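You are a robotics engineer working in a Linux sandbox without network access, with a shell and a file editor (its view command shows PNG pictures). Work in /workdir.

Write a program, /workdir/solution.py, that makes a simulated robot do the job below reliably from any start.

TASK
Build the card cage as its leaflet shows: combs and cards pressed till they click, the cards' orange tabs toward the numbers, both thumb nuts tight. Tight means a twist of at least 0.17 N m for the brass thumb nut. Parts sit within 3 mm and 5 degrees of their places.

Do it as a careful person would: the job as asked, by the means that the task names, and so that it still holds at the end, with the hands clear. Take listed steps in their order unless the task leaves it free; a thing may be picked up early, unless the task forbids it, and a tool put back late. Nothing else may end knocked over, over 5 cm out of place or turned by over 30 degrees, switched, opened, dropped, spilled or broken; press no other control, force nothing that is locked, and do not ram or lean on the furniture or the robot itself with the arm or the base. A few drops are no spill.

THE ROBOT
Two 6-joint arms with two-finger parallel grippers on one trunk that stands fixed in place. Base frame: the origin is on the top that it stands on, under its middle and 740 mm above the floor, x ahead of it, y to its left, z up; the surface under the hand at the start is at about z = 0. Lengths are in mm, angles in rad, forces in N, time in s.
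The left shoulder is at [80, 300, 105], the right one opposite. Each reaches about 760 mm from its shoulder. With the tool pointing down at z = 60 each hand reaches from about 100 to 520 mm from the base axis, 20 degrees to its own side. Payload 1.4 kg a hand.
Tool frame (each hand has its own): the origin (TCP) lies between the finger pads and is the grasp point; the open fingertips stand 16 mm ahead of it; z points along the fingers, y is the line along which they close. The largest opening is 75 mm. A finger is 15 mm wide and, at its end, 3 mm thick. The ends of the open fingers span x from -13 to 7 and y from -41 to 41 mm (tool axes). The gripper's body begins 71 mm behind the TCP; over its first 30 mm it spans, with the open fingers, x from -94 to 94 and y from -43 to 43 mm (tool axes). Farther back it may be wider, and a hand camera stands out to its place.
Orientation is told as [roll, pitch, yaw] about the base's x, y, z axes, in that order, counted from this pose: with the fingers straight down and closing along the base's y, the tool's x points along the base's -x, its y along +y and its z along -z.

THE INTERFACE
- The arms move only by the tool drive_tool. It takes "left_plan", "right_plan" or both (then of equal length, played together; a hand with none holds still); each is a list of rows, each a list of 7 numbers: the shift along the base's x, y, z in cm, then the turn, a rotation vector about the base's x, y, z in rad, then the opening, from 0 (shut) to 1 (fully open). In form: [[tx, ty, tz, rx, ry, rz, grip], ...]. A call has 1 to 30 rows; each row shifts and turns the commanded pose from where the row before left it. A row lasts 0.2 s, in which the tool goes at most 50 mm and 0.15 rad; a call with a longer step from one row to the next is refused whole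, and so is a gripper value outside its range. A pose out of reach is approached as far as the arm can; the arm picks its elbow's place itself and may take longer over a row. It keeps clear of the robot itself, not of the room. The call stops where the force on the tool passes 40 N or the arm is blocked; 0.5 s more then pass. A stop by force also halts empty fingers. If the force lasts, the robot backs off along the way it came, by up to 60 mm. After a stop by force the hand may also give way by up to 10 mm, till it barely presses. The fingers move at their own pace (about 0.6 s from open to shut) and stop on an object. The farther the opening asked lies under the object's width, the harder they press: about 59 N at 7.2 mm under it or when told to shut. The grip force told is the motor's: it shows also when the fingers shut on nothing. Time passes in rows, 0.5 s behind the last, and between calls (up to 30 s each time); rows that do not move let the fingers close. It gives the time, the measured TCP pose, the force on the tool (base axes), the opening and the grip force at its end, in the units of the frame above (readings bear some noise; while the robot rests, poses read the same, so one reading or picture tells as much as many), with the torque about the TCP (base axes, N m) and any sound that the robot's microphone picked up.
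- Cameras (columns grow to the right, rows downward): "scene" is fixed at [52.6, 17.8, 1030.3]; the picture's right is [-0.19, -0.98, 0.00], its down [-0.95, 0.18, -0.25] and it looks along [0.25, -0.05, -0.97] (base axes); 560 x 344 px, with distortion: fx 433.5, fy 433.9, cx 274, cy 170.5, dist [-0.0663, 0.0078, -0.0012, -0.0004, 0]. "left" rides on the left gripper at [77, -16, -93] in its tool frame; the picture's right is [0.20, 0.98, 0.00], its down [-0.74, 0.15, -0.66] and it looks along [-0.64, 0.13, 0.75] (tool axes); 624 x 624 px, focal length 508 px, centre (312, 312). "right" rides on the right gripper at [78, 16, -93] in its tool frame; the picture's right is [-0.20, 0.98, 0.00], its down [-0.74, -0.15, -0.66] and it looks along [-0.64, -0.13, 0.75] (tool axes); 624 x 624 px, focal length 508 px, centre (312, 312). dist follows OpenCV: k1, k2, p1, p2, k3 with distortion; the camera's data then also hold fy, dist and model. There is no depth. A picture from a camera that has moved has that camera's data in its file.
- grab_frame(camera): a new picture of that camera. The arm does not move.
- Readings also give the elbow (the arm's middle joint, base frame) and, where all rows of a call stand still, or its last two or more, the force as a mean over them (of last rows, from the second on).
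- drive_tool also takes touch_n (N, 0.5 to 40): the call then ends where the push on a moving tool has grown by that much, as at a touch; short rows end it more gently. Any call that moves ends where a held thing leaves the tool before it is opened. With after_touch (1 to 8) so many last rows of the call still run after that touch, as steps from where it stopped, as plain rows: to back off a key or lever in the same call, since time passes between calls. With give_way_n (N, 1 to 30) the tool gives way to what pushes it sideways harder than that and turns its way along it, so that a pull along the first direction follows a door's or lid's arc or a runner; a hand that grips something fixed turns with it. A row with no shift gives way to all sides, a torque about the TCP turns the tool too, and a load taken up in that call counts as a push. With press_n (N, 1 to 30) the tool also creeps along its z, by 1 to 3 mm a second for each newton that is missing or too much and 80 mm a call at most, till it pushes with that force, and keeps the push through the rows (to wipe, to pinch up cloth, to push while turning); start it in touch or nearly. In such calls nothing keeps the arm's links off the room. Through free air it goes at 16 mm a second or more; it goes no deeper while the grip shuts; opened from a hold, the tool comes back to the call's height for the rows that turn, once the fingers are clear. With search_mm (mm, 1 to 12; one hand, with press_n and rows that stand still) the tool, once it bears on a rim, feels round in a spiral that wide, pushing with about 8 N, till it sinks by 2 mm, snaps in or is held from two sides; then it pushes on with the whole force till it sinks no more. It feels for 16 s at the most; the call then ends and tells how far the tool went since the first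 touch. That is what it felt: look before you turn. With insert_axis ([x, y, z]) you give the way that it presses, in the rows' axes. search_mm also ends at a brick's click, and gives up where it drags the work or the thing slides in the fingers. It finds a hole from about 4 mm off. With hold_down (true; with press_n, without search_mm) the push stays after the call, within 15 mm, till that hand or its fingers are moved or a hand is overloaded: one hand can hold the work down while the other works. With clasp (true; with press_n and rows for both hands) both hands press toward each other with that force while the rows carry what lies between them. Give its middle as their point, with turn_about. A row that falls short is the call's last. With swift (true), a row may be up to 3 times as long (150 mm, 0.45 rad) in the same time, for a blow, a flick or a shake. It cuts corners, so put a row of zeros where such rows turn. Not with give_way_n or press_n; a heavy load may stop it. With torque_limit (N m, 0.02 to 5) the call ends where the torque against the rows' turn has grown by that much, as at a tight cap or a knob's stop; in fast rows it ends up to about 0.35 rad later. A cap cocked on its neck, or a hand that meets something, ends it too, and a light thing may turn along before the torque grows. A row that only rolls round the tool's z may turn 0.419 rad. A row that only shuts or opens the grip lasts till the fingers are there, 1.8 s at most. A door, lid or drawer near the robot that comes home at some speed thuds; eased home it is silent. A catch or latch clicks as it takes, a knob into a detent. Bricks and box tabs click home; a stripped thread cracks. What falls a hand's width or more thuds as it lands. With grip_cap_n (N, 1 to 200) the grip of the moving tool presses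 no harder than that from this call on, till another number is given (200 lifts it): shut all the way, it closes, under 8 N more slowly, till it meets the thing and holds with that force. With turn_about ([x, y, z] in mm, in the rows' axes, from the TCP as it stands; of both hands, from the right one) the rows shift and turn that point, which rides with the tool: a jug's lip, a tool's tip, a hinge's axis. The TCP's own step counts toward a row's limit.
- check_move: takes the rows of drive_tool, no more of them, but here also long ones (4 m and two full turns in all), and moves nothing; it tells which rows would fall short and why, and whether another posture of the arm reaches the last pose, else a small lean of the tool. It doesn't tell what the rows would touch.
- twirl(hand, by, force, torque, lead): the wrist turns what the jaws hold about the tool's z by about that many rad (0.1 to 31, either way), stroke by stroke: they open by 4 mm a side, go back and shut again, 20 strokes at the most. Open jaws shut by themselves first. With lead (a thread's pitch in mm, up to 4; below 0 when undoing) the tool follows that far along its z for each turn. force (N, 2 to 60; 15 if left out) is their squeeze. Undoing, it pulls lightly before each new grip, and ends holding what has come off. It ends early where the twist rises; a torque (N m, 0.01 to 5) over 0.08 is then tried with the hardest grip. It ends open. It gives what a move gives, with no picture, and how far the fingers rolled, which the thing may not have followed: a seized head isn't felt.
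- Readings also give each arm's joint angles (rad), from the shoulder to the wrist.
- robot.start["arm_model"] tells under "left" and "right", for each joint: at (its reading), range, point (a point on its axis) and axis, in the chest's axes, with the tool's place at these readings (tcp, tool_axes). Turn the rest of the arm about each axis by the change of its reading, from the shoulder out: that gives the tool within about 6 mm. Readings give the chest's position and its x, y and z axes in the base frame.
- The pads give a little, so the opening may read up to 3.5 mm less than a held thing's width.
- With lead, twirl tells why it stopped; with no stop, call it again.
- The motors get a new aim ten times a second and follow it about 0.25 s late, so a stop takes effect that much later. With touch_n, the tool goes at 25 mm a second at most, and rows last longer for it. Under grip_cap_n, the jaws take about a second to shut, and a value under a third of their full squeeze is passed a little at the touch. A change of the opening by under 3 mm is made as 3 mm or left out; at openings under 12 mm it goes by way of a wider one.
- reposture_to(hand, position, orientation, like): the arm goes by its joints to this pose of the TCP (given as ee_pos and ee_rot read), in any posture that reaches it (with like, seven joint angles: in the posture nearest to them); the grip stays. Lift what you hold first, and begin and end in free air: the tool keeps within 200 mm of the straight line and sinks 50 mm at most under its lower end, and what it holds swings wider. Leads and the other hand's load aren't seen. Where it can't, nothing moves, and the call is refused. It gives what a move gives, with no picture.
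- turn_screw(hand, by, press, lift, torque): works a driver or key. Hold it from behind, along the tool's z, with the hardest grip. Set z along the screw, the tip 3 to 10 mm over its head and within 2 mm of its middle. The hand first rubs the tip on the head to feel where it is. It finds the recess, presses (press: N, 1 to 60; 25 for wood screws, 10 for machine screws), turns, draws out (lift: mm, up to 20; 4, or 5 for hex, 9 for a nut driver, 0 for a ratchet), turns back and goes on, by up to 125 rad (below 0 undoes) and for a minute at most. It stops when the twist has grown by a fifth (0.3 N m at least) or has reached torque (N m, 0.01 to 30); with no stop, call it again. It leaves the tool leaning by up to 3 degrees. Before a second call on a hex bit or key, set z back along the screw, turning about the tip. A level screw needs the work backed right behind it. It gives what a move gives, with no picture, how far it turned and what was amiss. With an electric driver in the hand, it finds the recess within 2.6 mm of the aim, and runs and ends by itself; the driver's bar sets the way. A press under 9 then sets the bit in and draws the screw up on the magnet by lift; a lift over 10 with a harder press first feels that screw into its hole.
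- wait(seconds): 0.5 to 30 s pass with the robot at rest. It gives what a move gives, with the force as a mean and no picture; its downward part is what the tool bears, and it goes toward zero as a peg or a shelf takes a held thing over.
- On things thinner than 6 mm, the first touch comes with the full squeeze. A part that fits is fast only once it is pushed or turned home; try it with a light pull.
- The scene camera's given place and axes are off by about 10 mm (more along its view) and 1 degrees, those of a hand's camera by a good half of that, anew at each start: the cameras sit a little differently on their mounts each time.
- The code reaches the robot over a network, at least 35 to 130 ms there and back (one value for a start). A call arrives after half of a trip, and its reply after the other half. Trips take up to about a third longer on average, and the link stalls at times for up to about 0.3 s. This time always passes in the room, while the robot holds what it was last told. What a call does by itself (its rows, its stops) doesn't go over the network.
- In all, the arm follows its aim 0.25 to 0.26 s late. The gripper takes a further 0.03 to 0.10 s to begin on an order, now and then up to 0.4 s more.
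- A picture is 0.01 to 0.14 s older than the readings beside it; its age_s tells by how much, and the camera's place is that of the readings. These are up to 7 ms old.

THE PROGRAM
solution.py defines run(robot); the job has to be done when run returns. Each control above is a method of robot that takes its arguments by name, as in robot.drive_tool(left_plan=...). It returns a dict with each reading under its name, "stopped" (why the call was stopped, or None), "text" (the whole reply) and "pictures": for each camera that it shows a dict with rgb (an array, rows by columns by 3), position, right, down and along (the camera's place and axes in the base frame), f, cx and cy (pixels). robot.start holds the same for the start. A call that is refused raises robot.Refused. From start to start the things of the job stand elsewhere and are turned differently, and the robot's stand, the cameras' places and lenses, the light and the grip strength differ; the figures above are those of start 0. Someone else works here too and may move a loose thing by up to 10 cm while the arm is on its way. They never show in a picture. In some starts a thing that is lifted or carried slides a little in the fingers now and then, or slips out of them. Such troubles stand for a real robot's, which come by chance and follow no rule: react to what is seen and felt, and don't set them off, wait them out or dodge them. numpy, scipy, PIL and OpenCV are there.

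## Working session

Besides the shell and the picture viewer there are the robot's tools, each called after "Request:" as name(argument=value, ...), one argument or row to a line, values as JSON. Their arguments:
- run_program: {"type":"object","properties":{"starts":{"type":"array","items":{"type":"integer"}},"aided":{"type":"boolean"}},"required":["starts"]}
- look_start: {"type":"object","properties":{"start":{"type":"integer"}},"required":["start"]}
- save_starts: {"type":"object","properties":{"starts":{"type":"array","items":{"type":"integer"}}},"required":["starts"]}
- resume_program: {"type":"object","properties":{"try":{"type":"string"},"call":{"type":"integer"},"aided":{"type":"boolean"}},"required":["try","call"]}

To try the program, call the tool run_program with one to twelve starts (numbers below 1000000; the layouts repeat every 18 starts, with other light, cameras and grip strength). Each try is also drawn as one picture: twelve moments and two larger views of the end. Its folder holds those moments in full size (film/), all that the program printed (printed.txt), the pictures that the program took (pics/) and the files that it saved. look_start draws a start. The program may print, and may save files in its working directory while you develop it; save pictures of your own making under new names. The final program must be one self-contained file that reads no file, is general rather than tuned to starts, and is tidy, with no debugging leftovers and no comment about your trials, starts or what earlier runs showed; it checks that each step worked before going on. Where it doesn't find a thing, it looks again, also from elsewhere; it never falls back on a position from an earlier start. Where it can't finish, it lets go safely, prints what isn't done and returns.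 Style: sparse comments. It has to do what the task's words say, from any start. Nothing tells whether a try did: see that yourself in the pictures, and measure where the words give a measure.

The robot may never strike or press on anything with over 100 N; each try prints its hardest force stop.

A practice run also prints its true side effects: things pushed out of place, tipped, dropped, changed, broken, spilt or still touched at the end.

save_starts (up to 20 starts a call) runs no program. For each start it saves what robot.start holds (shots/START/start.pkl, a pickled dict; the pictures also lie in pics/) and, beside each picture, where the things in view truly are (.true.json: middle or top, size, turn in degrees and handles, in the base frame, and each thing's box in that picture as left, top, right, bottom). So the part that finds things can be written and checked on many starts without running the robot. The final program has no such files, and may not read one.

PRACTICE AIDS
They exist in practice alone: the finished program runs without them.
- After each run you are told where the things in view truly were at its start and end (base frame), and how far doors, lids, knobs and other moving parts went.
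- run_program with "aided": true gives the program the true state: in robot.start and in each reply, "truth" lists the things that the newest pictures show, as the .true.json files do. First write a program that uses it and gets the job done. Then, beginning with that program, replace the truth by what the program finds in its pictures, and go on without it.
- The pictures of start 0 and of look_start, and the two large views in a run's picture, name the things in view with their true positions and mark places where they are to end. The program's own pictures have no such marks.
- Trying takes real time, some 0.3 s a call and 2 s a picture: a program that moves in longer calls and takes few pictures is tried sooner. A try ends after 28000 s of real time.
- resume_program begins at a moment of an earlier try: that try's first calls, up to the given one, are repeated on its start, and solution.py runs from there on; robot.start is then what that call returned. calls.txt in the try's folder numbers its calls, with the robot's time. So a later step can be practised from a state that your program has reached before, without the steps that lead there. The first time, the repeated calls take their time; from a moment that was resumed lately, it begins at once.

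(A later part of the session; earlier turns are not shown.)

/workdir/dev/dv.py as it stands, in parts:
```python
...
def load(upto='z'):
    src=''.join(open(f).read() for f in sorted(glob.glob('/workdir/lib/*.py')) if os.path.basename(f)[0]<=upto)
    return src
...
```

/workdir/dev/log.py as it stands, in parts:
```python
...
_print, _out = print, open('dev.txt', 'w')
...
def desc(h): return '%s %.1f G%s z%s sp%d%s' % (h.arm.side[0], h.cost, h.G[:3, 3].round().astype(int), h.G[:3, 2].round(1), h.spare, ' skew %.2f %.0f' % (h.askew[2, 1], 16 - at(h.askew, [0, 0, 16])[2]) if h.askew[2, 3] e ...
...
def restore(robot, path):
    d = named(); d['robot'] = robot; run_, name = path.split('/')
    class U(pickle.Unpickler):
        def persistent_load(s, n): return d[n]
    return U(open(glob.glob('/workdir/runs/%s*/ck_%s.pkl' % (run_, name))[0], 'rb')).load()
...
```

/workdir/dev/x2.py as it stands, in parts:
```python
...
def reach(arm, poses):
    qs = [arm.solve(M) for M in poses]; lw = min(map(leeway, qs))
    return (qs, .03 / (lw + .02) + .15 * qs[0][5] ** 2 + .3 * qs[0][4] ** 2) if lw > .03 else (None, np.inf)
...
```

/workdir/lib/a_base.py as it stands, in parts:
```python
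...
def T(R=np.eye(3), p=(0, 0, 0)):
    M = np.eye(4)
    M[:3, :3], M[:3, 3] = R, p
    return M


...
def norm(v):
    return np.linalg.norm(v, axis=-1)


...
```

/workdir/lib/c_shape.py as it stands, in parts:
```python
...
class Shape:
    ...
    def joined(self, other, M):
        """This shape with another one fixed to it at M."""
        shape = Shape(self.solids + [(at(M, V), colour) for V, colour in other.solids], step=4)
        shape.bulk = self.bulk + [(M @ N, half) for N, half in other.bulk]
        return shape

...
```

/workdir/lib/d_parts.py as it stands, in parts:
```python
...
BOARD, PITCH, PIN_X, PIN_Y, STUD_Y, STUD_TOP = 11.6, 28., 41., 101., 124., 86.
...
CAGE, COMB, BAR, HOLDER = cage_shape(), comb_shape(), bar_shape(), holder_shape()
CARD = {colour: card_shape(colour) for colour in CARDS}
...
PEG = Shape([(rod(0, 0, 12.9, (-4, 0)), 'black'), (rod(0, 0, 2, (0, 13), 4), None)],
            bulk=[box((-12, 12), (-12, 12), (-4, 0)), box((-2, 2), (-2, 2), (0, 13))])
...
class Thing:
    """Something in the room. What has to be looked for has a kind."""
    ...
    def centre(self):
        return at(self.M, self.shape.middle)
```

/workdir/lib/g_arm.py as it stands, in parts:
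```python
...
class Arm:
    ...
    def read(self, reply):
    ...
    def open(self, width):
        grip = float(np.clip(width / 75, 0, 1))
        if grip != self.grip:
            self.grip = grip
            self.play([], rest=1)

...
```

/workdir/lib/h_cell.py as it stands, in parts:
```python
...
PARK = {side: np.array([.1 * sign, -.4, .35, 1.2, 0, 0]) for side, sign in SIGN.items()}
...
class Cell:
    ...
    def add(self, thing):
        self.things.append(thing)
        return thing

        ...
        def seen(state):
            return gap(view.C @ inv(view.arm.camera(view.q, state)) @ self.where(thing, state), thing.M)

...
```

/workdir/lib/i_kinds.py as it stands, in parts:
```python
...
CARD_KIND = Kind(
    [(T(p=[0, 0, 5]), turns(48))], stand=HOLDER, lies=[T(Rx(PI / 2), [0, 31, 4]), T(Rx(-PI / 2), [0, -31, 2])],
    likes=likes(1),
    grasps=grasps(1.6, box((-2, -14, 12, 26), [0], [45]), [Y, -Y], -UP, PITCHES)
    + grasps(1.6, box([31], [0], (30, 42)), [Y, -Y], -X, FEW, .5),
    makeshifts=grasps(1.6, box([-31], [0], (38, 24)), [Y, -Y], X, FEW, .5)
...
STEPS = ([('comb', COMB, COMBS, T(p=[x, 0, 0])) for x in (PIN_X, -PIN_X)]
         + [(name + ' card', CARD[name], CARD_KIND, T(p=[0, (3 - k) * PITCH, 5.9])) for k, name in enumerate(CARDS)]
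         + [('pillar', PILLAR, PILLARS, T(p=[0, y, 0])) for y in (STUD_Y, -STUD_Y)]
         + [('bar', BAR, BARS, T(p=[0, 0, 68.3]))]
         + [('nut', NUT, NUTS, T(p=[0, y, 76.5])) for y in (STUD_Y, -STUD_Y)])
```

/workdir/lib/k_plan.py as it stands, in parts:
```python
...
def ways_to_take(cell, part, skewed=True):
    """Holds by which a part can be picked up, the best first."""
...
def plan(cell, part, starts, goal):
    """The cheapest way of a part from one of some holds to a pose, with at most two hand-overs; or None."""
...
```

View /workdir/tmp/a.png

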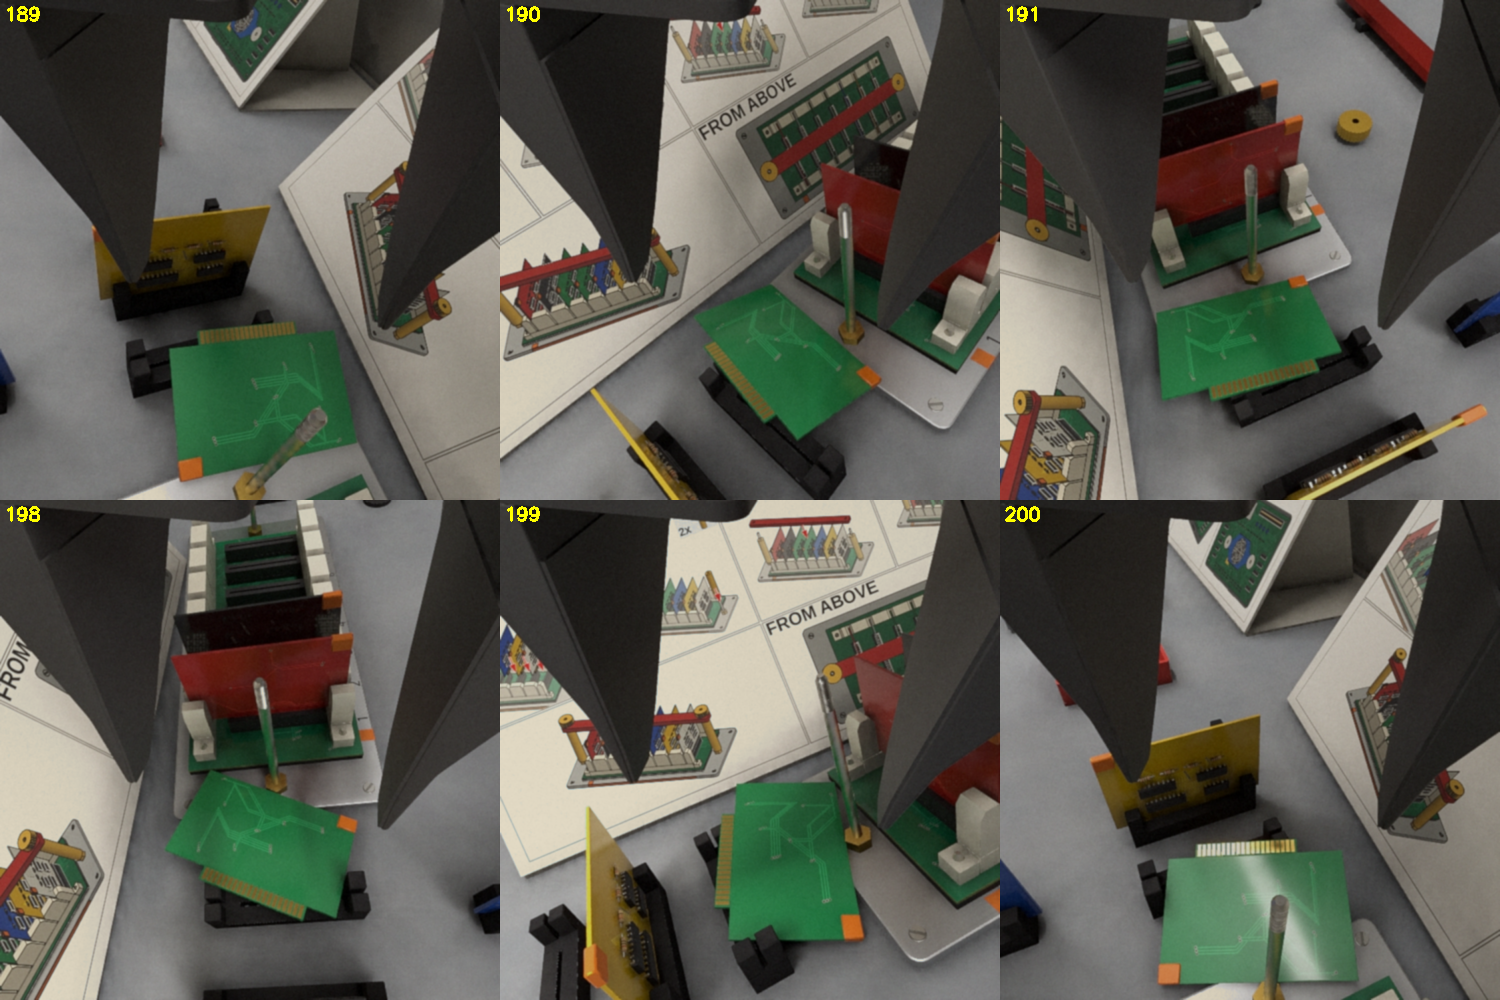

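```bash
cd /workdir; grep "DROPPED\|HUNT\|DRAG\|FAILED\|PRINT\|CHECKPOINT\|> take\|> set_down\|> examine\|> hand_over" runs/040_start6/dev.txt | cut -c1-200 | sed 's/patch.*->/->/; s/array//g' | awk '/HUNT|DRAG/{n++; if(n>6) next} /DROPPED|PRINT|> take/{n=0} {print}' | sed -n '101,170p'; echo; grep "DROPPED\|HUNT\|DRAG\|FAILED\|PRINT\|CHECKPOINT\|> take\|> set_down\|> examine\|> hand_over" runs/040_start4/dev.txt | cut -c1-200 | sed 's/patch.*->/->/; s/array//g' | sed -n '/FAILED/,$p' | awk '/HUNT|DRAG/{n++; if(n>5) next} /DROPPED|PRINT|> take/{n=0} {print}'
```

```text
  HUNT yellow card views 483 487 -> 0.55 [411.   8.  69.] tilt 120 truth {(407.0, 3.0, 71.0): 60} cpu 5
  HUNT yellow card views 483 490 -> 0.53 [410.  10.  77.] tilt 118 truth {(407.0, 3.0, 71.0): 60} cpu 7
  HUNT yellow card views 483 499 -> 0.53 [411.  10.  75.] tilt 118 truth {(407.0, 3.0, 71.0): 60} cpu 10
  HUNT yellow card views 483 502 -> 0.53 [410.   8.  70.] tilt 119 truth {(407.0, 3.0, 71.0): 60} cpu 11
  HUNT yellow card views 483 520 -> 0.53 [410.   9.  73.] tilt 118 truth {(407.0, 3.0, 71.0): 60} cpu 18
  HUNT yellow card views 483 523 -> 0.55 [407.   8.  68.] tilt 119 truth {(407.0, 3.0, 71.0): 60} cpu 15
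> take [1947] t=3822 real=2880 yellow card [407.   8.  68.] l 1.0 G[48  0 33] z[-1.   0.  -0.2] sp24
> hand_over [1961] t=3855 real=2900 yellow card [410.  10. 112.]  r 0.5 G[-5  0 62] z[ 0.2  0.  -1. ] sp20
PRINT trying again: out of reach
> examine [2039] t=3940 real=3012 yellow card [ 424. -111.   61.]
  HUNT yellow card views 553 556 -> 0.93 [258. -96. 211.] tilt 140 truth {} cpu 4
> hand_over [2049] t=3960 real=3043 yellow card [257. -97. 210.]  l 1.1 G[-12   0  62] z[ 0.6  0.  -0.8] sp20
CHECKPOINT 7 call 2114 time 4054.1
> take [2114] t=4054 real=3127 white card [ 420. -292.   36.] r 0.3 G[-7  0 62] z[ 0.3  0.  -0.9] sp24
DROPPED white card row 11 of 11 [ 420. -140.   86.]
PRINT trying again: dropped
  HUNT white card views 578 581 -> 0.45 [ 463. -191.   41.] tilt 105 truth {(425.0, -153.0, 65.0): 40} cpu 5
  HUNT white card views 578 584 -> 0.00 [ 425. -106.    5.] tilt 91 truth {(425.0, -153.0, 65.0): 40} cpu 4
  HUNT white card views 578 599 -> 0.00 [ 427. -112.    4.] tilt 97 truth {(425.0, -153.0, 65.0): 40} cpu 11
  HUNT white card views 578 616 -> 0.52 [570. 403.  -0.] tilt 91 truth {(425.0, -153.0, 65.0): 40} cpu 17
  HUNT white card views 578 619 -> 0.51 [570. 403.  -2.] tilt 93 truth {(425.0, -153.0, 65.0): 40} cpu 13
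  DRAG white card [570. 403.  -2.] None cpu 1
> set_down [2223] t=4303 real=3326 white card [570. 403.  -2.] 
PRINT trying again: no place for the white card
  DRAG white card [570. 403.  -2.] ('left', ([574., 376.,   4.]), ([ 0.3,  0. , -0.9]), [[-24, -24], [-56, -56]]) cpu 1
  HUNT white card views 621 623 -> 0.59 [577. 448.  25.] tilt 88 truth {(425.0, -153.0, 65.0): 40} cpu 5
  HUNT white card views 621 626 -> 0.62 [594. 456.   0.] tilt 87 truth {(425.0, -153.0, 65.0): 40} cpu 7
  HUNT white card views 621 633 -> 0.53 [674. 451.  21.] tilt 89 truth {(425.0, -153.0, 65.0): 40} cpu 11
  HUNT white card views 621 636 -> 0.66 [586. 456.   6.] tilt 89 truth {(425.0, -153.0, 65.0): 40} cpu 11
  DRAG white card [586. 456.   6.] None cpu 0
> set_down [2276] t=4435 real=3436 white card [586. 456.   6.] 
PRINT trying again: no place for the white card
  DRAG white card [586. 456.   6.] None cpu 0
> set_down [2276] t=4435 real=3437 white card [586. 456.   6.] 
PRINT trying again: no place for the white card
  DRAG white card [586. 456.   6.] None cpu 0
> set_down [2276] t=4435 real=3438 white card [586. 456.   6.] 
FAILED white card no place for the white card
> take [2276] t=4435 real=3443 pillar [ 306. -217.   38.] l 0.3 G[-3  4 48] z[ 0.3 -0.6 -0.8] sp24
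DROPPED pillar row 9 of 22 [452. -18. 256.]
PRINT trying again: dropped
  HUNT pillar views 640 644 -> 0.91 [334. -95.   9.] tilt 86 truth {(332.0, -99.0, 10.0): 96} cpu 2
  HUNT pillar views 640 647 -> 0.91 [334. -95.   9.] tilt 84 truth {(332.0, -99.0, 10.0): 96} cpu 3
> take [2316] t=4517 real=3499 pillar [334. -95.   9.] r 1.2 G[-10  -6  11] z[0.8 0.4 0.5] sp24
> hand_over [2329] t=4537 real=3512 pillar [333. -96.  49.]  l 0.5 G[-2  3 49] z[ 0.2 -0.4 -0.9] sp20
CHECKPOINT 9 call 2379 time 4599.6
> take [2379] t=4600 real=3581 pillar [ 306. -272.   38.] r 0.3 G[-4 -1 49] z[ 0.5  0.1 -0.9] sp24
DROPPED pillar row 18 of 21 [ 451. -135.  200.]
PRINT trying again: dropped
  HUNT pillar views 672 674 -> 0.22 [ 466. -232.    8.] tilt 89 truth {(455.0, -194.0, 15.0): 83} cpu 2
  HUNT pillar views 672 683 -> 0.48 [ 458. -223.   12.] tilt 92 truth {(455.0, -194.0, 15.0): 83} cpu 5
  HUNT pillar views 672 686 -> 0.00 [ 0. -0. 34.] tilt 0 truth {(455.0, -194.0, 15.0): 83} cpu 6
  HUNT pillar views 672 708 -> 0.00 [ 0. -0. 34.] tilt 0 truth {(455.0, -194.0, 15.0): 83} cpu 17
  HUNT pillar views 672 724 -> 0.00 [ 0. -0. 34.] tilt 0 truth {(455.0, -194.0, 15.0): 83} cpu 21
PRINT trying again: the pillar is nowhere to be seen
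  HUNT pillar views 725 727 -> 0.00 [ 0. -0. 34.] tilt 0 truth {(455.0, -194.0, 15.0): 83} cpu 2
  HUNT pillar views 725 738 -> 0.46 [ 459. -224.   13.] tilt 95 truth {(455.0, -194.0, 15.0): 83} cpu 6
  HUNT pillar views 725 741 -> 0.00 [ 0. -0. 34.] tilt 0 truth {(455.0, -194.0, 15.0): 83} cpu 7
  HUNT pillar views 725 758 -> 0.00 [ 0. -0. 34.] tilt 0 truth {(455.0, -194.0, 15.0): 83} cpu 15
  HUNT pillar views 725 776 -> 0.57 [ 458. -223.   11.] tilt 91 truth {(455.0, -194.0, 15.0): 83} cpu 22
  HUNT pillar views 725 779 -> 0.00 [ 0. -0. 34.] tilt 0 truth {(455.0, -194.0, 15.0): 83} cpu 14
PRINT trying again: the pillar is nowhere to be seen
  HUNT pillar views 780 782 -> 0.47 [ 467. -228.   13.] tilt 87 truth {(455.0, -194.0, 15.0): 83} cpu 2
  HUNT pillar views 780 785 -> 0.33 [ 447. -222.    6.] tilt 91 truth {(455.0, -194.0, 15.0): 83} cpu 3
  HUNT pillar views 780 795 -> 0.00 [ 0. -0. 34.] tilt 0 truth {(455.0, -194.0, 15.0): 83} cpu 6

FAILED green card no hold on the green card will do
> take [2112] t=4261 real=3153 green card [ 414. -249.   36.] r 0.3 G[-7  0 62] z[ 0.3  0.  -0.9] sp24
DROPPED green card row 10 of 11 [414. -66.  93.]
PRINT trying again: dropped
  HUNT green card views 538 541 -> 0.86 [416. -97.  47.] tilt 89 truth {(420.0, -101.0, 48.0): 89} cpu 4
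  HUNT green card views 538 544 -> 0.85 [416. -98.  48.] tilt 89 truth {(420.0, -101.0, 48.0): 89} cpu 5
> take [2149] t=4331 real=3204 green card [416. -98.  48.] l 3.6 G[-42  12  35] z[ 0.3 -0.9  0. ] sp14
> hand_over [2170] t=4365 real=3224 green card [410. -92.  91.]  r 0.8 G[ 9  0 62] z[ 0.2  0.  -1. ] sp20
CHECKPOINT 5 call 2221 time 4423.2
> take [2221] t=4423 real=3282 blue card [280. 141.  36.] r 0.7 G[-10   0  62] z[ 0.5  0.  -0.9] sp24
DROPPED blue card row 14 of 14 [413. -86.  87.]
PRINT trying again: dropped
  HUNT blue card views 568 571 -> 0.43 [397. -79.   4.] tilt 93 truth {(209.0, -365.0, 3.0): 90} cpu 7
  HUNT blue card views 568 574 -> 0.12 [415.  10.  31.] tilt 177 truth {(209.0, -365.0, 3.0): 90} cpu 5
  HUNT blue card views 568 585 -> 0.00 [-0. -1. 32.] tilt 0 truth {(209.0, -365.0, 3.0): 90} cpu 12
  HUNT blue card views 568 606 -> 0.91 [ 207. -364.    3.] tilt 89 truth {(209.0, -365.0, 3.0): 90} cpu 14
  HUNT blue card views 568 609 -> 0.91 [ 206. -364.    4.] tilt 89 truth {(209.0, -365.0, 3.0): 90} cpu 9
> take [2370] t=4803 real=3559 blue card [ 286. -353.    3.] r 1.9 G[-42  18  35] z[ 0.3 -0.9  0. ] sp8
> hand_over [2385] t=4824 real=3571 blue card [ 285. -352.   42.]  l 1.3 G[16  0 62] z[ 0.6  0.  -0.8] sp20
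CHECKPOINT 6 call 2447 time 4923.8
> take [2447] t=4924 real=3658 yellow card [411. 177.  36.] l 0.7 G[-12   0  62] z[ 0.6  0.  -0.8] sp24
DROPPED yellow card row 3 of 19 [433. 108. 143.]
PRINT trying again: dropped
  HUNT yellow card views 640 642 -> 0.74 [422. 102.  22.] tilt 109 truth {(429.0, 99.0, 21.0): 110} cpu 3
  HUNT yellow card views 640 645 -> 0.79 [423. 102.  20.] tilt 109 truth {(429.0, 99.0, 21.0): 110} cpu 5
  DRAG yellow card [423. 102.  20.] ('left', ([416., 111.,  27.]), ([ 0.,  0., -1.]), [[-8, -8], [-40, 8], [-72, -8], [-104, -16], [-136, -32]]) cpu 1
  HUNT yellow card views 647 652 -> 0.77 [421. 103.  22.] tilt 106 truth {(428.0, 100.0, 21.0): 107} cpu 5
  HUNT yellow card views 647 655 -> 0.74 [421. 103.  21.] tilt 106 truth {(428.0, 100.0, 21.0): 107} cpu 6
```

```bash
cd /workdir; for r in 029_start1 033_start3 033_start11 029_start0 031_start0 033_start2 033_start8 030_start0 032_start0; do echo "== $r"; grep -n -B4 -A3 "left the tool\|leaves the tool\|slid\|slip\|thud" runs/$r/dev.txt | grep -v "refine" | cut -c1-200 | head -34; done
```

```text
== 029_start1
460-  pic 174 [516] left pillar 47/49 [-0.1  0.  -0.1  0.  -0.  -0. ]  err [ 1.  -0.4 90.6  0.  -0.1 -0. ]
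461-> enter [516] t=724 real=722  
462-  pic 175 [518] right pillar 41/41 [ 0.4  0.4  1.2  0.  -0.   0. ] cage err [-0.1  0.2 59.1  0.1 -0.2  0.1]
463-  pic 176 [519] left pillar 32/49 [-0.1  0.  -0.2  0.   0.  -0. ] cage err [ 0.4 -0.2 59.4  0.2 -0.1 -0. ]
464:   [520] left drive_tool ['stopped in row 4 (left hand): the held thing left the tool; the commanded pose is now the measured one'] [0.3 0.2 1.9]
465-> lose [520] t=729 real=729 pillar [424.  62.  97.]
466-< lose TROUBLE the pillar is not where it was
467-< enter TROUBLE the pillar is not where it was
--
520-  pic 201 [592] right pillar 45/45 [ 0.6 -0.4 -0.2 -0.5 -0.2  0. ]  
521-< take widths [27.2, 13.7] [ 306.2 -276.2   76.5]
522-      truth spacer pillar [303.0, -276.0, 77.0] -89.0 0
523-> insert [592] t=825 real=813 right 
524:   [593] right drive_tool ['stopped in row 4 (right hand): the held thing left the tool; the commanded pose is now the measured one'] [-1.2 -0.1 -1.2]
525:< insert TROUBLE stopped on the way: stopped in row 4 (right hand): the held thing left the tool; the commanded pose is now the measured one
526-< insert widths [27.2, 0.0] [ 367.4 -240.8  154.6]
527-      truth spacer pillar [401.0, -213.0, 12.0] -74.0 84
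528:< fit TROUBLE stopped on the way: stopped in row 4 (right hand): the held thing left the tool; the commanded pose is now the measured one
529-> recover [593] t=826 real=815
530-> lose [593] t=826 real=815 pillar [ 367. -241.  155.]
531-< lose TROUBLE the pillar is not where it was
532:PRINT trying again: stopped on the way: stopped in row 4 (right hand): the held thing left the tool; the commanded pose is now the measured one
533-> fit [593] t=826 real=815 pillar [ 367. -241.  155.] 
534-> seek [593] t=826 real=815 pillar [ 367. -241.  155.]
535-  pic 202 [595] right cage 180/187 [-1.8 -0.5 -2.3 -0.3  0.1  0.2]  
== 033_start3
189-  pic 76 [189] left comb 80/91 [-1.8  1.  -2.1 -0.5  0.4  0. ]  
190-  pic 77 [194] left comb 80/83 [-0.4 -1.1 -0.2  0.3  0.  -0.1]  
191-< reach_for widths [34.4, 24.2] [390.9 158.    3.8]
192-      truth guide comb [395.0, 163.0, 6.0] 93.0 90
193:   [200] left drive_tool ['stopped in row 4 (left hand): the held thing left the tool; the commanded pose is now the measured one'] [ 0.9 -0.1 -1.7]
194-> lose [200] t=433 real=422 comb [392. 158.  40.]
195-< lose TROUBLE the comb is not where it was
196-< take TROUBLE the comb is not where it was
--
446-  pic 169 [480] left yellow card 47/63 [-2.4  0.9 -0.3  0.2  1.8  0.5]  
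447-< take widths [0.6, 13.6] [314.9 171.4  72. ]
448-      truth sound card [318.0, 174.0, 74.0] -91.0 1
449-> insert [480] t=778 real=782 left 
450:   [481] left drive_tool ['stopped in row 4 (left hand): the held thing left the tool; the commanded pose is now the measured one'] [ 0.1  0.5 -2. ]
451:< insert TROUBLE stopped on the way: stopped in row 4 (left hand): the held thing left the tool; the commanded pose is now the measured one
452-< insert widths [0.0, 13.6] [338.8 169.7 175.8]
453:< fit TROUBLE stopped on the way: stopped in row 4 (left hand): the held thing left the tool; the commanded pose is now the measured one
454-> recover [481] t=780 real=784
455-> lose [481] t=780 real=784 yellow card [339. 170. 176.]
456-< lose TROUBLE the yellow card is not where it was
457:PRINT trying again: stopped on the way: stopped in row 4 (left hand): the held thing left the tool; the commanded pose is now the measured one
458-> fit [481] t=780 real=784 yellow card [339. 170. 176.] 
459-> seek [481] t=780 real=784 yellow card [339. 170. 176.]
460-  pic 170 [483] left cage 248/270 [-0.5  1.1 -1.1 -0.   0.2  0. ]  
== 033_start11
== 029_start0
558-      truth locking bar [218.0, -103.0, 51.0] -90.0 0
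559-> insert [666] t=861 real=854 right 
560-  pic 221 [669] left bar 93/140 [ 0.6  2.9  2.9 -1.1  2.4 -0.7] cage err [-3.   2.8 38.6 -1.1  2.  -1. ]
561-  pic 222 [670] right bar 66/81 [-1.2  0.1 -0.4  0.1  0.4  0.3]  err [-2.6  3.2 38.8 -1.1  2.5 -0.8]
562:< insert TROUBLE the bar has slid in the fingers
563-< insert widths [13.5, 19.5] [ 428.6 -104.7  122.8]
564-      truth locking bar [414.0, -119.0, 125.0] -90.0 2
565:< fit TROUBLE the bar has slid in the fingers
566-> recover [670] t=867 real=861
567:PRINT trying again: the bar has slid in the fingers
568-> fit [670] t=867 real=861 bar [ 429. -105.  123.] 
569-> hand_over [670] t=867 real=861 bar [ 429. -105.  123.]  l 0.0 G[  0  39 -10] z[0.  0.2 1. ] sp20
570-  pic 223 [673] right bar 56/57 [ 0.   0.3 -0.1  0.  -0.1 -0.1]  
--
701-> fit [842] t=1056 real=1065 nut [430.  16. 111.] 
702-> insert [842] t=1056 real=1065 left 
703-  pic 281 [846] right nut 18/22 [-0.1  0.1  2.1 -9.8 -2.4  0.7] cage err [-2.4  3.  24.9 -9.5 -1.9  0.8]
704-  pic 282 [847] left nut 24/35 [-0.9 -1.5 -0.2 -2.7  0.6 -0.2] cage err [ -4.6   1.1  25.6 -12.2  -1.3   0.7]
705:< insert TROUBLE the nut has slid in the fingers
706-< insert widths [23.0, 32.0] [424.8  18.4 120.1]
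707-      truth brass thumb nut [413.0, 15.0, 120.0] 29.0 166
708:< fit TROUBLE the nut has slid in the fingers
709-> recover [847] t=1066 real=1078
710:PRINT trying again: the nut has slid in the fingers
711-> fit [847] t=1066 real=1078 nut [425.  18. 120.] 
712-> insert [847] t=1066 real=1078 left 
713-  pic 283 [851] right nut None cage err [ 2.9 -2.7 24.2 -0.6 -0.4 -0.3]
--
755-< enter widths [23.0, 32.0] [427.8  18.3 101.1]
756-      truth brass thumb nut [414.0, 23.0, 107.0] 29.0 170
757-    push 7 F [ 1.1  1.2 11.5] T [-0.12 -0.03  0.  ] [-1.3  3.9  3.7  0.1  0.3  0.2]
758-    push 3 F [ 1.6 -1.3  0.8] T [0.01 0.04 0.  ] [-0.3  5.5  5.5  0.   0.4  0.4]
759:   [915] left drive_tool ['heard: thud'] [ 0.8 -0.6 -0.1]
760-  pic 311 [918] right nut None cage err [-0.3  5.5  5.5  0.   0.4  0.4]
== 031_start0
== 033_start2
566-      truth locking bar [209.0, -107.0, 50.0] -83.0 5
567-> insert [653] t=855 real=926 right 
568-  pic 218 [656] left bar 130/150 [ 0.2 -8.5  3.3 -1.4  3.8 -0.8] cage err [  0.7 -10.6  34.6  -1.8   3.9  -1.2]
569-  pic 219 [657] right bar 55/72 [-1.5  0.3  0.9  0.1  0.6  0.2]  err [ -0.4 -10.3  35.4  -1.7   4.5  -1. ]
570:< insert TROUBLE the bar has slid in the fingers
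571-< insert widths [26.6, 19.4] [424.9 -76.7 119.4]
572-      truth locking bar [417.0, -69.0, 121.0] -91.0 5
573:< fit TROUBLE the bar has slid in the fingers
574-> recover [657] t=861 real=934
575:PRINT trying again: the bar has slid in the fingers
576-> fit [657] t=861 real=934 bar [425. -77. 119.] 
577-> hand_over [657] t=861 real=935 bar [425. -77. 119.]  l 0.0 G[  0  39 -10] z[0.  0.2 1. ] sp20
578-  pic 220 [660] right bar None  
== 033_start8
174-  pic 69 [198] right comb 58/59 [0.1 0.8 2.  1.7 0.1 0.2] cage 
175-< take widths [55.0, 11.4] [ 296.8 -221.3   56.3]
176-      truth guide comb [296.0, -221.0, 57.0] -80.0 0
177-> insert [198] t=386 real=412 right 
178:   [199] right drive_tool ['stopped in row 6 (right hand): the held thing left the tool; the commanded pose is now the measured one'] [-0.7 -0.7  0.1]
179:< insert TROUBLE stopped on the way: stopped in row 6 (right hand): the held thing left the tool; the commanded pose is now the measured one
180-< insert widths [55.0, 0.0] [ 376.1 -262.3   54. ]
181-      truth guide comb [459.0, -260.0, 30.0] -90.0 0
182-      truth guide comb [330.0, -260.0, 6.0] -95.0 90
183:< fit TROUBLE stopped on the way: stopped in row 6 (right hand): the held thing left the tool; the commanded pose is now the measured one
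184-> recover [199] t=389 real=414
185-> lose [199] t=389 real=414 comb [ 376. -262.   54.]
186-< lose TROUBLE the comb is not where it was
187:PRINT trying again: stopped on the way: stopped in row 6 (right hand): the held thing left the tool; the commanded pose is now the measured one
188-> fit [201] t=392 real=416 comb [ 376. -262.   54.] 
189-> seek [201] t=392 real=416 comb [ 376. -262.   54.]
190-  pic 70 [204] right cage 355/393 [-2.6 -0.8 -2.1 -0.2  0.3 -0.1]  
--
651-      truth locking bar [216.0, -251.0, 51.0] -90.0 0
652-> insert [767] t=1142 real=1161 right 
653-  pic 240 [770] left bar 148/151 [ -0.5 -12.6   5.5  -1.5   3.8  -0.9] cage err [  2.1 -12.8  38.8  -1.7   3.3  -1.3]
654-  pic 241 [771] right bar 63/70 [-2.   1.7  1.8  0.5  1.   0.6]  err [  0.  -11.3  40.4  -1.2   4.3  -0.6]
655:< insert TROUBLE the bar has slid in the fingers
656-< insert widths [55.0, 19.6] [ 419.2 -271.5  124.3]
657-      truth locking bar [418.0, -271.0, 125.0] -91.0 4
658:< fit TROUBLE the bar has slid in the fingers
659-> recover [771] t=1152 real=1174
660:PRINT trying again: the bar has slid in the fingers
661-> fit [771] t=1152 real=1174 bar [ 419. -271.  124.] 
662-> hand_over [771] t=1152 real=1174 bar [ 419. -271.  124.]  l 0.0 G[  0 -39 -10] z[-0.  -0.2  1. ] sp20
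663-  pic 242 [774] right bar 61/63 [ 0.2  0.2 -0.2 -0.1 -0.1 -0.1]  
== 030_start0
== 032_start0
```

```bash
cd /workdir
cat dev/sv.py | head -40; sed -n '/> take \[326\]/,/CHECKPOINT 2/p' runs/040_start4/dev.txt | cut -c1-170 | grep -v "refine" | sed -n '8,62p'
```

```text
"survey data loader"
exec(open('/workdir/dev/dv.py').read())
import json
COL = {'power': 'red', 'processor': 'black', 'memory': 'green', 'video': 'blue', 'sound': 'yellow', 'port': 'white'}
def shape_of(name): return CARD.get(name) or globals().get(name)
def view_of(e, white=None):
    p=dict(e['pic']); p['rgb']=cv2.imdecode(p['rgb'],1) if p['rgb'] is not None else cv2.imread(e['file'])[:,:,::-1]
    v=View(p,e['C'],e['white'] if white is None else white,[(shape_of(n),M) for n,M in e['covers']]); v.side=e['side']; v.q=e['q']; return v
def log(run):
    f=glob.glob(f'/workdir/runs/{run}*/log.pkl')[0]; L=pickle.load(open(f,'rb')); files=[p for p in sorted(glob.glob(os.path.dirname(f)+'/pics/*.png'),key=lambda p:int(os.path.basename(p).split('_')[0])) if '/000_' not in p]
    files=[p for p in files if 'scene' not in p]
    if not any('/000_' in p for p in glob.glob(os.path.dirname(f)+'/pics/*.png')) or len(files)==len(L)+1: files=files[-len(L):]
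    for e,p in zip(L,files): e['file']=p
    return L
SURVEYS=[os.path.basename(os.path.dirname(f)) for f in sorted(glob.glob('/workdir/runs/02[34]*/cal.pkl'))]
def true_things(L):
    d={}
    for e in L:
        for t in e['truth'] or []: d[(t['name'],*np.round(np.array(t['centre'])/4))]=t
    cage=[M for n,M,_ in L[-1]['things'] if n=='CAGE'][0]; out=[Thing('cage',CAGE,cage),Thing('trunk',TRUNK,T())]
    for t in d.values():
        pass
    REL = {'processor card': (0, 189), 'sound card': (0, 234), 'video card': (-130, 199), 'port card': (0, -236), 'power card': (0, -281)}
    K=[np.array(t['centre'][:2])-REL[t['name']] for t in d.values() if t['name'] in REL][0]; D=cage@inv(T(p=[*K,BOARD]))
    for t in d.values():
        w=t['name'].split(); R=Rz(np.radians(t['yaw']+90)); M=T(R,[*t['centre'][:2],t['foot_top_z'][0]])
        if w[-1]=='card': out+=[Thing(COL[w[0]],CARD[COL[w[0]]],M,'card'),Thing('holder',HOLDER,M)]
        if w[-1]=='pillar': out+=[Thing('pillar',PILLAR,M,'pillar'),Thing('peg',PEG,M)]
        if w[-1]=='comb':
            if t['tilt']>45: R=R@Ry(PI/2); M=T(R,t['centre']-R@COMB.middle)
            out.append(Thing('comb',COMB,M,'comb'))
        if w[-1]=='bar': out.append(Thing('bar',BAR,T(R,t['centre']-R@BAR.middle),'bar'))
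        if w[0]=='brass': out.append(Thing('nut',NUT,M,'nut'))
        if w[0]=='leaflet' and abs(t['centre'][1]-cage[1,3])<200: out.append(Thing('leaflet',LEAFLET,M))
        if out[-1].kind or w[-1] in('card','pillar','leaflet'): out[-1].t=t
    for t in out[2:]: t.M=D@t.M
    return out
def survey(run):
    L=log(run); white={s:table_white([view_of(e,np.ones(3)) for e in L if e['side']==s][:3]) for s in SIGN}
    views=[view_of(e,white[e['side']]) for e in L[6:]]
< reach_for widths [75.2, 62.0] [ 331.9 -323.4    2.6]
      truth power card [337.0, -325.0, 4.0] -94.0 90
  pic 111 [344] right red card 131/157 [-0.   0.4 -1.1 -0.5 -0.2 -0.4]  
< take widths [75.2, 62.0] [ 327.8 -322.7   37.8]
      truth power card [331.0, -325.0, 39.0] -68.0 91
> hand_over [344] t=670 real=627 red card [ 328. -323.   38.]  l 1.0 G[-24   0  62] z[ 0.6  0.  -0.8] sp20
  pic 112 [346] right red card 137/157 [ 0.   0.1 -0.1  0.   0.   0. ] cage 
> reach_for [346] t=680 real=640 red card [330. -26. 195.] l 1.0 G[-24   0  62] z[ 0.6  0.  -0.8] sp20
  pic 113 [349] left red card 78/97 [ 0.8 -0.  -0.3 -0.   0.1  0.2] cage 
  pic 114 [355] left red card 70/97 [ 0.2  0.4  0.  -0.1  0.   0. ] cage 
< reach_for widths [0.4, 62.0] [330.4 -25.9 194.6]
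      truth power card [335.0, -27.0, 195.0] -114.0 23
  pic 115 [363] left red card 53/59 [ 0.6  0.4  0.4  0.2 -0.2  0.1] cage 
< hand_over widths [0.4, 75.2] [329.9 -25.4 194.2]
      truth power card [335.0, -27.0, 195.0] -114.0 23
> insert [363] t=702 real=659 left 
  pic 116 [366] right red card 159/163 [-0.4 -1.6  0.3  0.1  0.1 -0.4] cage err [-0.2 -1.3 38.2 -0.1 -0.1 -1. ]
  pic 117 [367] left red card 47/62 [ 0.   0.3 -0.2 -0.2  0.   0.1] cage err [-0.2 -1.2 38.2 -0.3 -0.  -0.8]
  pic 118 [372] right red card 159/161 [ 0.8  0.1  0.9 -0.  -0.1  0.1] cage err [ 1.1 -0.9 28.8 -0.2 -0.3  0. ]
  pic 119 [373] left red card 45/60 [ 0.   0.1 -0.   0.   0.   0. ] cage err [ 1.1 -0.  28.4 -0.2 -0.3 -0. ]
  pic 120 [378] right red card 140/144 [-1.1 -0.4 -0.   0.   0.  -0. ] cage err [-1.  -0.4 10.9 -0.   0.1 -0.2]
  pic 121 [379] left red card 27/39 [ 0.  0. -0.  0.  0. -0.] cage err [-1.  -0.5 10.9 -0.1  0.1 -0.3]
  pic 122 [384] right red card 142/145 [-0.7 -0.8 -0.1 -0.1  0.  -0. ] cage err [ 0.1 -0.3 10.  -0.1  0.1  0. ]
  pic 123 [385] left red card 28/39 [ 0.   0.1 -0.   0.   0.  -0. ] cage err [ 0.1 -0.4 10.  -0.1  0.  -0. ]
> enter [385] t=724 real=685  
   [386] left drive_tool ["stopped in row 6 (left hand): the force on the tool changed by as much as was asked; the commanded pose now lies on the row's line, as far alon
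  pic 124 [387] right red card 102/117 [-0.  -0.4  0.4 -0.1 -0.1 -0. ] cage err [ 1.5 -0.1  5.4  0.1 -0.9  0.1]
  pic 125 [388] left red card 27/39 [ 0.   0.1 -0.   0.   0.  -0. ] cage err [ 1.5 -0.2  5.4  0.1 -0.8  0. ]
< enter widths [0.4, 75.2] [413.2  25.7  54.5]
      truth power card [419.0, 23.0, 55.0] -90.0 1
> press [388] t=726 real=689 left
    push 10 F [-3.7  1.2  7.8] T [-0.03 -0.17  0.  ] [ 0.5 -0.4  3.4  0.3 -0.3 -0.1]
    push 16 F [-4.9  0.7 20.4] T [ 0.02 -0.49 -0.01] [-3.3  0.4 -1.   0.8  0.3 -0.4]
    push 3 F [ 3.3 -2.7  1.4] T [-0.05 -0.13 -0.05] [-1.4 -1.5  4.   0.1 -0.4 -0.4]
  pic 126 [395] right red card None cage err [-0. -0.  4. -0. -0. -0.]
  pic 127 [396] left red card None cage err [-0. -0.  4. -0. -0. -0.]
  pic 128 [397] right red card 130/136 [  0.3  -1.    2.5  -2.  -10.9   1.8] cage err [  0.3  -1.    6.4  -2.  -10.9   1.8]
  pic 129 [398] left red card 40/51 [ 0.4  0.9 -0.2  1.3 -0.8 -1.8] cage err [  0.7  -0.1   6.3  -0.9 -11.6  -0.1]
< insert widths [13.6, 75.2] [406.5  26.3  54.7]
      truth power card [412.0, 24.0, 55.0] -90.0 11
< fit TROUBLE the red card is not home
> recover [398] t=736 real=701
PRINT trying again: the red card is not home
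> fit [398] t=736 real=701 red card [406.  26.  55.] 
> take [398] t=736 real=701 red card [406.  26.  55.] l 0.3 G[-7  0 62] z[ 0.3  0.  -0.9] sp24
> reach_for [399] t=743 real=704 red card [406.  26.  55.] l 0.3 G[-7  0 62] z[ 0.3  0.  -0.9] sp24
  pic 130 [402] left red card 68/86 [-0.3  0.5 -0.4  0.2  0.4  0.2] cage err [  0.3   0.3   5.9  -0.7 -11.2   0.1]
  pic 131 [408] left red card 71/90 [ 0.5 -0.  -0.2  0.1 -0.2 -0. ] cage err [  0.9   0.4   5.7  -0.7 -11.4   0.1]
< reach_for widths [0.4, 75.2] [406.8  26.6  54.1]
      truth power card [412.0, 23.0, 55.0] -90.0 11
  pic 132 [415] left red card 52/66 [ 0.3  0.7 -0.6  0.3  0.2  0.2] cage err [  0.    1.8  42.7  -0.4 -11.1   0.3]
< take widths [0.4, 75.2] [406.1  27.8  91.1]
      truth power card [411.0, 25.0, 92.0] -90.0 11
> insert [415] t=758 real=715 left 
  pic 133 [418] right red card 160/164 [-0.2 -0.2  0.9  0.4 -0.1  0.1] cage err [ 2.1 -1.1 39.4 -0.1 -0.1  0.3]
```

```bash
cd /workdir; cat > dev/fallen.py <<'E'
"cases of fallen parts from harness runs: cases(runs) yields (label, cell, part)"
import sys, re, os
os.chdir('/workdir/tmp')
exec(open('/workdir/dev/dv.py').read()); exec(open('/workdir/dev/log.py').read()); say=_print
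KINDS={id(s):(n,k) for n,s,k,_ in STEPS}
def shape_of(name): return CARD.get(name) or globals().get(name)
def cases(runs):
  for run in runs:
    L=pickle.load(open(f'/workdir/runs/{run}/log.pkl','rb')); lines=open(f'/workdir/runs/{run}/dev.txt').read().split('\n'); seen=[]
    ck=sorted(glob.glob(f'/workdir/runs/{run}/ck_*.pkl'))[0].split('ck_')[1][:-4]
    for i,l in enumerate(lines):
        m=re.match(r'  HUNT (.*?) views \d+ (\d+) .*-> (\S+) \[(.*?)\]',l)
        if not m or not re.match(r'> (take|drag|set_down)',lines[i+1]): continue
        name,idx,cen=m[1],int(m[2])+1,np.array(m[4].split(),float)
        if idx>=len(L) or any(n==name and norm(cen-c)<6 for n,c in seen): continue
        seen.append((name,cen))
        c,parts=restore(None,run+'/'+ck); e=L[idx]; c.things=[]; c.part=None; c.unseen=[]
        for a in c.arms: a.q=PARK[a.side].copy(); a.held=None
        for n,M,w in e['things']:
            if n=='CAGE':
                s=CAGE
                for x in (PIN_X,-PIN_X)[:e.get('combs',0)]: s=s.joined(COMB,T(p=[x,0,0]))
                c.cage=c.add(Thing('cage',s,M))
            else:
                s=shape_of(n); nm,k=KINDS.get(id(s),('stand' if s in(HOLDER,PEG) else n.lower(),None)); c.add(Thing(nm,s,M,k))
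        mine=[t for t in c.things if t.name==name]
        if not mine: continue
        p=min(mine,key=lambda t:norm(t.centre-cen))
        if norm(p.centre-cen)>15: continue
        goal=[c.cage.M@s[3] for s in STEPS if s[0]==name][-1]
        yield '%s %d %s %s tilt %.0f'%(run,idx,name,p.centre.round().astype(int),np.degrees(np.arccos(abs(p.M[2,1])))),c,p,goal
E
cat > dev/p6.py <<'E'
exec(open('/workdir/dev/fallen.py').read())
for label,c,p,goal in cases(sys.argv[1:] or ['037_start0','037_start1','040_start4','040_start6']):
    if p.kind is not CARD_KIND and not os.environ.get('ALL'): continue
    t=time.process_time(); W=ways_to_take(c,p); t1=time.process_time(); w=plan(c,p,W,goal) if os.environ.get('PLAN') else None
    _print(label,'|',len(W),W and desc(W[0]),W and 'w%.0f'%W[0].width,w and '| plan %.1f %s'%(w.cost,desc(w.first)),'%.0fs %.0fs'%(t1-t,time.process_time()-t1),flush=True)
E
python3 dev/p6.py
```

```text
037_start0 124 red card [ 355 -339   25] tilt 33 | 0 [] [] None 1s 0s
037_start0 168 black card [431  53  18] tilt 21 | 0 [] [] None 0s 0s
037_start0 181 black card [423  54  21] tilt 17 | 0 [] [] None 0s 0s
037_start0 221 green card [358  33  15] tilt 18 | 16 r 1.3 G[-37 -17  35] z[0. 1. 0.] sp14 w56 None 0s 0s
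037_start0 255 green card [ 286 -148    2] tilt 1 | 31 r 1.3 G[ 33 -17  35] z[0. 1. 0.] sp14 w56 None 0s 0s
037_start0 284 blue card [320 -26   4] tilt 4 | 36 l 1.2 G[33 17 35] z[ 0. -1.  0.] sp14 w56 None 0s 0s
037_start1 125 red card [ 419 -386    2] tilt 1 | 0 [] [] None 0s 0s
037_start1 136 black card [556  86   1] tilt 0 | 1 l 1.6 G[-42  18  35] z[ 0.3 -0.9  0. ] sp14 w56 None 0s 0s
037_start1 168 green card [421 -48  53] tilt 38 | 59 r 0.6 G[-5  0 62] z[ 0.2  0.  -1. ] sp14 w2 None 1s 0s
037_start1 194 green card [ 448 -170   32] tilt 43 | 3 r 1.7 G[-39 -12  35] z[0.1 1.  0. ] sp8 w56 None 0s 0s
037_start1 227 blue card [ 269 -236    4] tilt 1 | 3 r 1.4 G[-39  18  35] z[ 0.1 -1.   0. ] sp14 w56 None 0s 0s
037_start1 268 yellow card [455  86  18] tilt 12 | 0 [] [] None 1s 0s
040_start4 109 red card [ 332 -323    3] tilt 3 | 2 r 2.2 G[ -6 -18  32] z[0.1 1.  0. ] sp8 w63 None 0s 0s
040_start4 167 black card [468 185  29] tilt 74 | 4 l 1.8 G[15  0 62] z[-0.2  0.  -1. ] sp8 w2 None 0s 0s
040_start4 192 green card [432 103  18] tilt 21 | 0 [] [] None 0s 0s
040_start4 201 green card [421 104  17] tilt 17 | 0 [] [] None 0s 0s
040_start4 545 green card [415 -98  48] tilt 2 | 6 r 1.7 G[-6 12 32] z[ 0.1 -1.   0. ] sp8 w63 None 0s 0s
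040_start4 610 blue card [ 206 -364    4] tilt 1 | 0 [] [] None 0s 0s
040_start4 617 blue card [ 286 -352    3] tilt 1 | 2 r 1.9 G[-42  18  35] z[ 0.3 -0.9  0. ] sp8 w56 None 0s 0s
040_start6 106 red card [ 460 -183   26] tilt 34 | 0 [] [] None 1s 0s
040_start6 115 red card [ 454 -193   14] tilt 17 | 0 [] [] None 0s 0s
040_start6 166 black card [424  15  58] tilt 60 | 11 l 4.3 G[-23   0  -5] z[0.2 0.  1. ] sp24 skew 0.24 4 w2 None 2s 0s
040_start6 193 green card [605 170   2] tilt 8 | 0 [] [] None 0s 0s
040_start6 202 green card [ 450 -252   28] tilt 22 | 0 [] [] None 0s 0s
040_start6 210 green card [ 441 -225   18] tilt 29 | 0 [] [] None 1s 0s
040_start6 217 green card [ 433 -225   17] tilt 26 | 0 [] [] None 0s 0s
040_start6 458 blue card [316  37   6] tilt 2 | 8 l 1.4 G[-37  17  35] z[ 0. -1.  0.] sp14 w56 None 0s 0s
040_start6 524 yellow card [408   9  70] tilt 85 | 20 r 0.8 G[48  0 33] z[-1.   0.  -0.2] sp24 w2 None 0s 0s
040_start6 620 white card [570 403  -2] tilt 3 | 0 [] [] None 0s 0s
040_start6 637 white card [586 456   6] tilt 5 | 0 [] [] None 0s 0s
```

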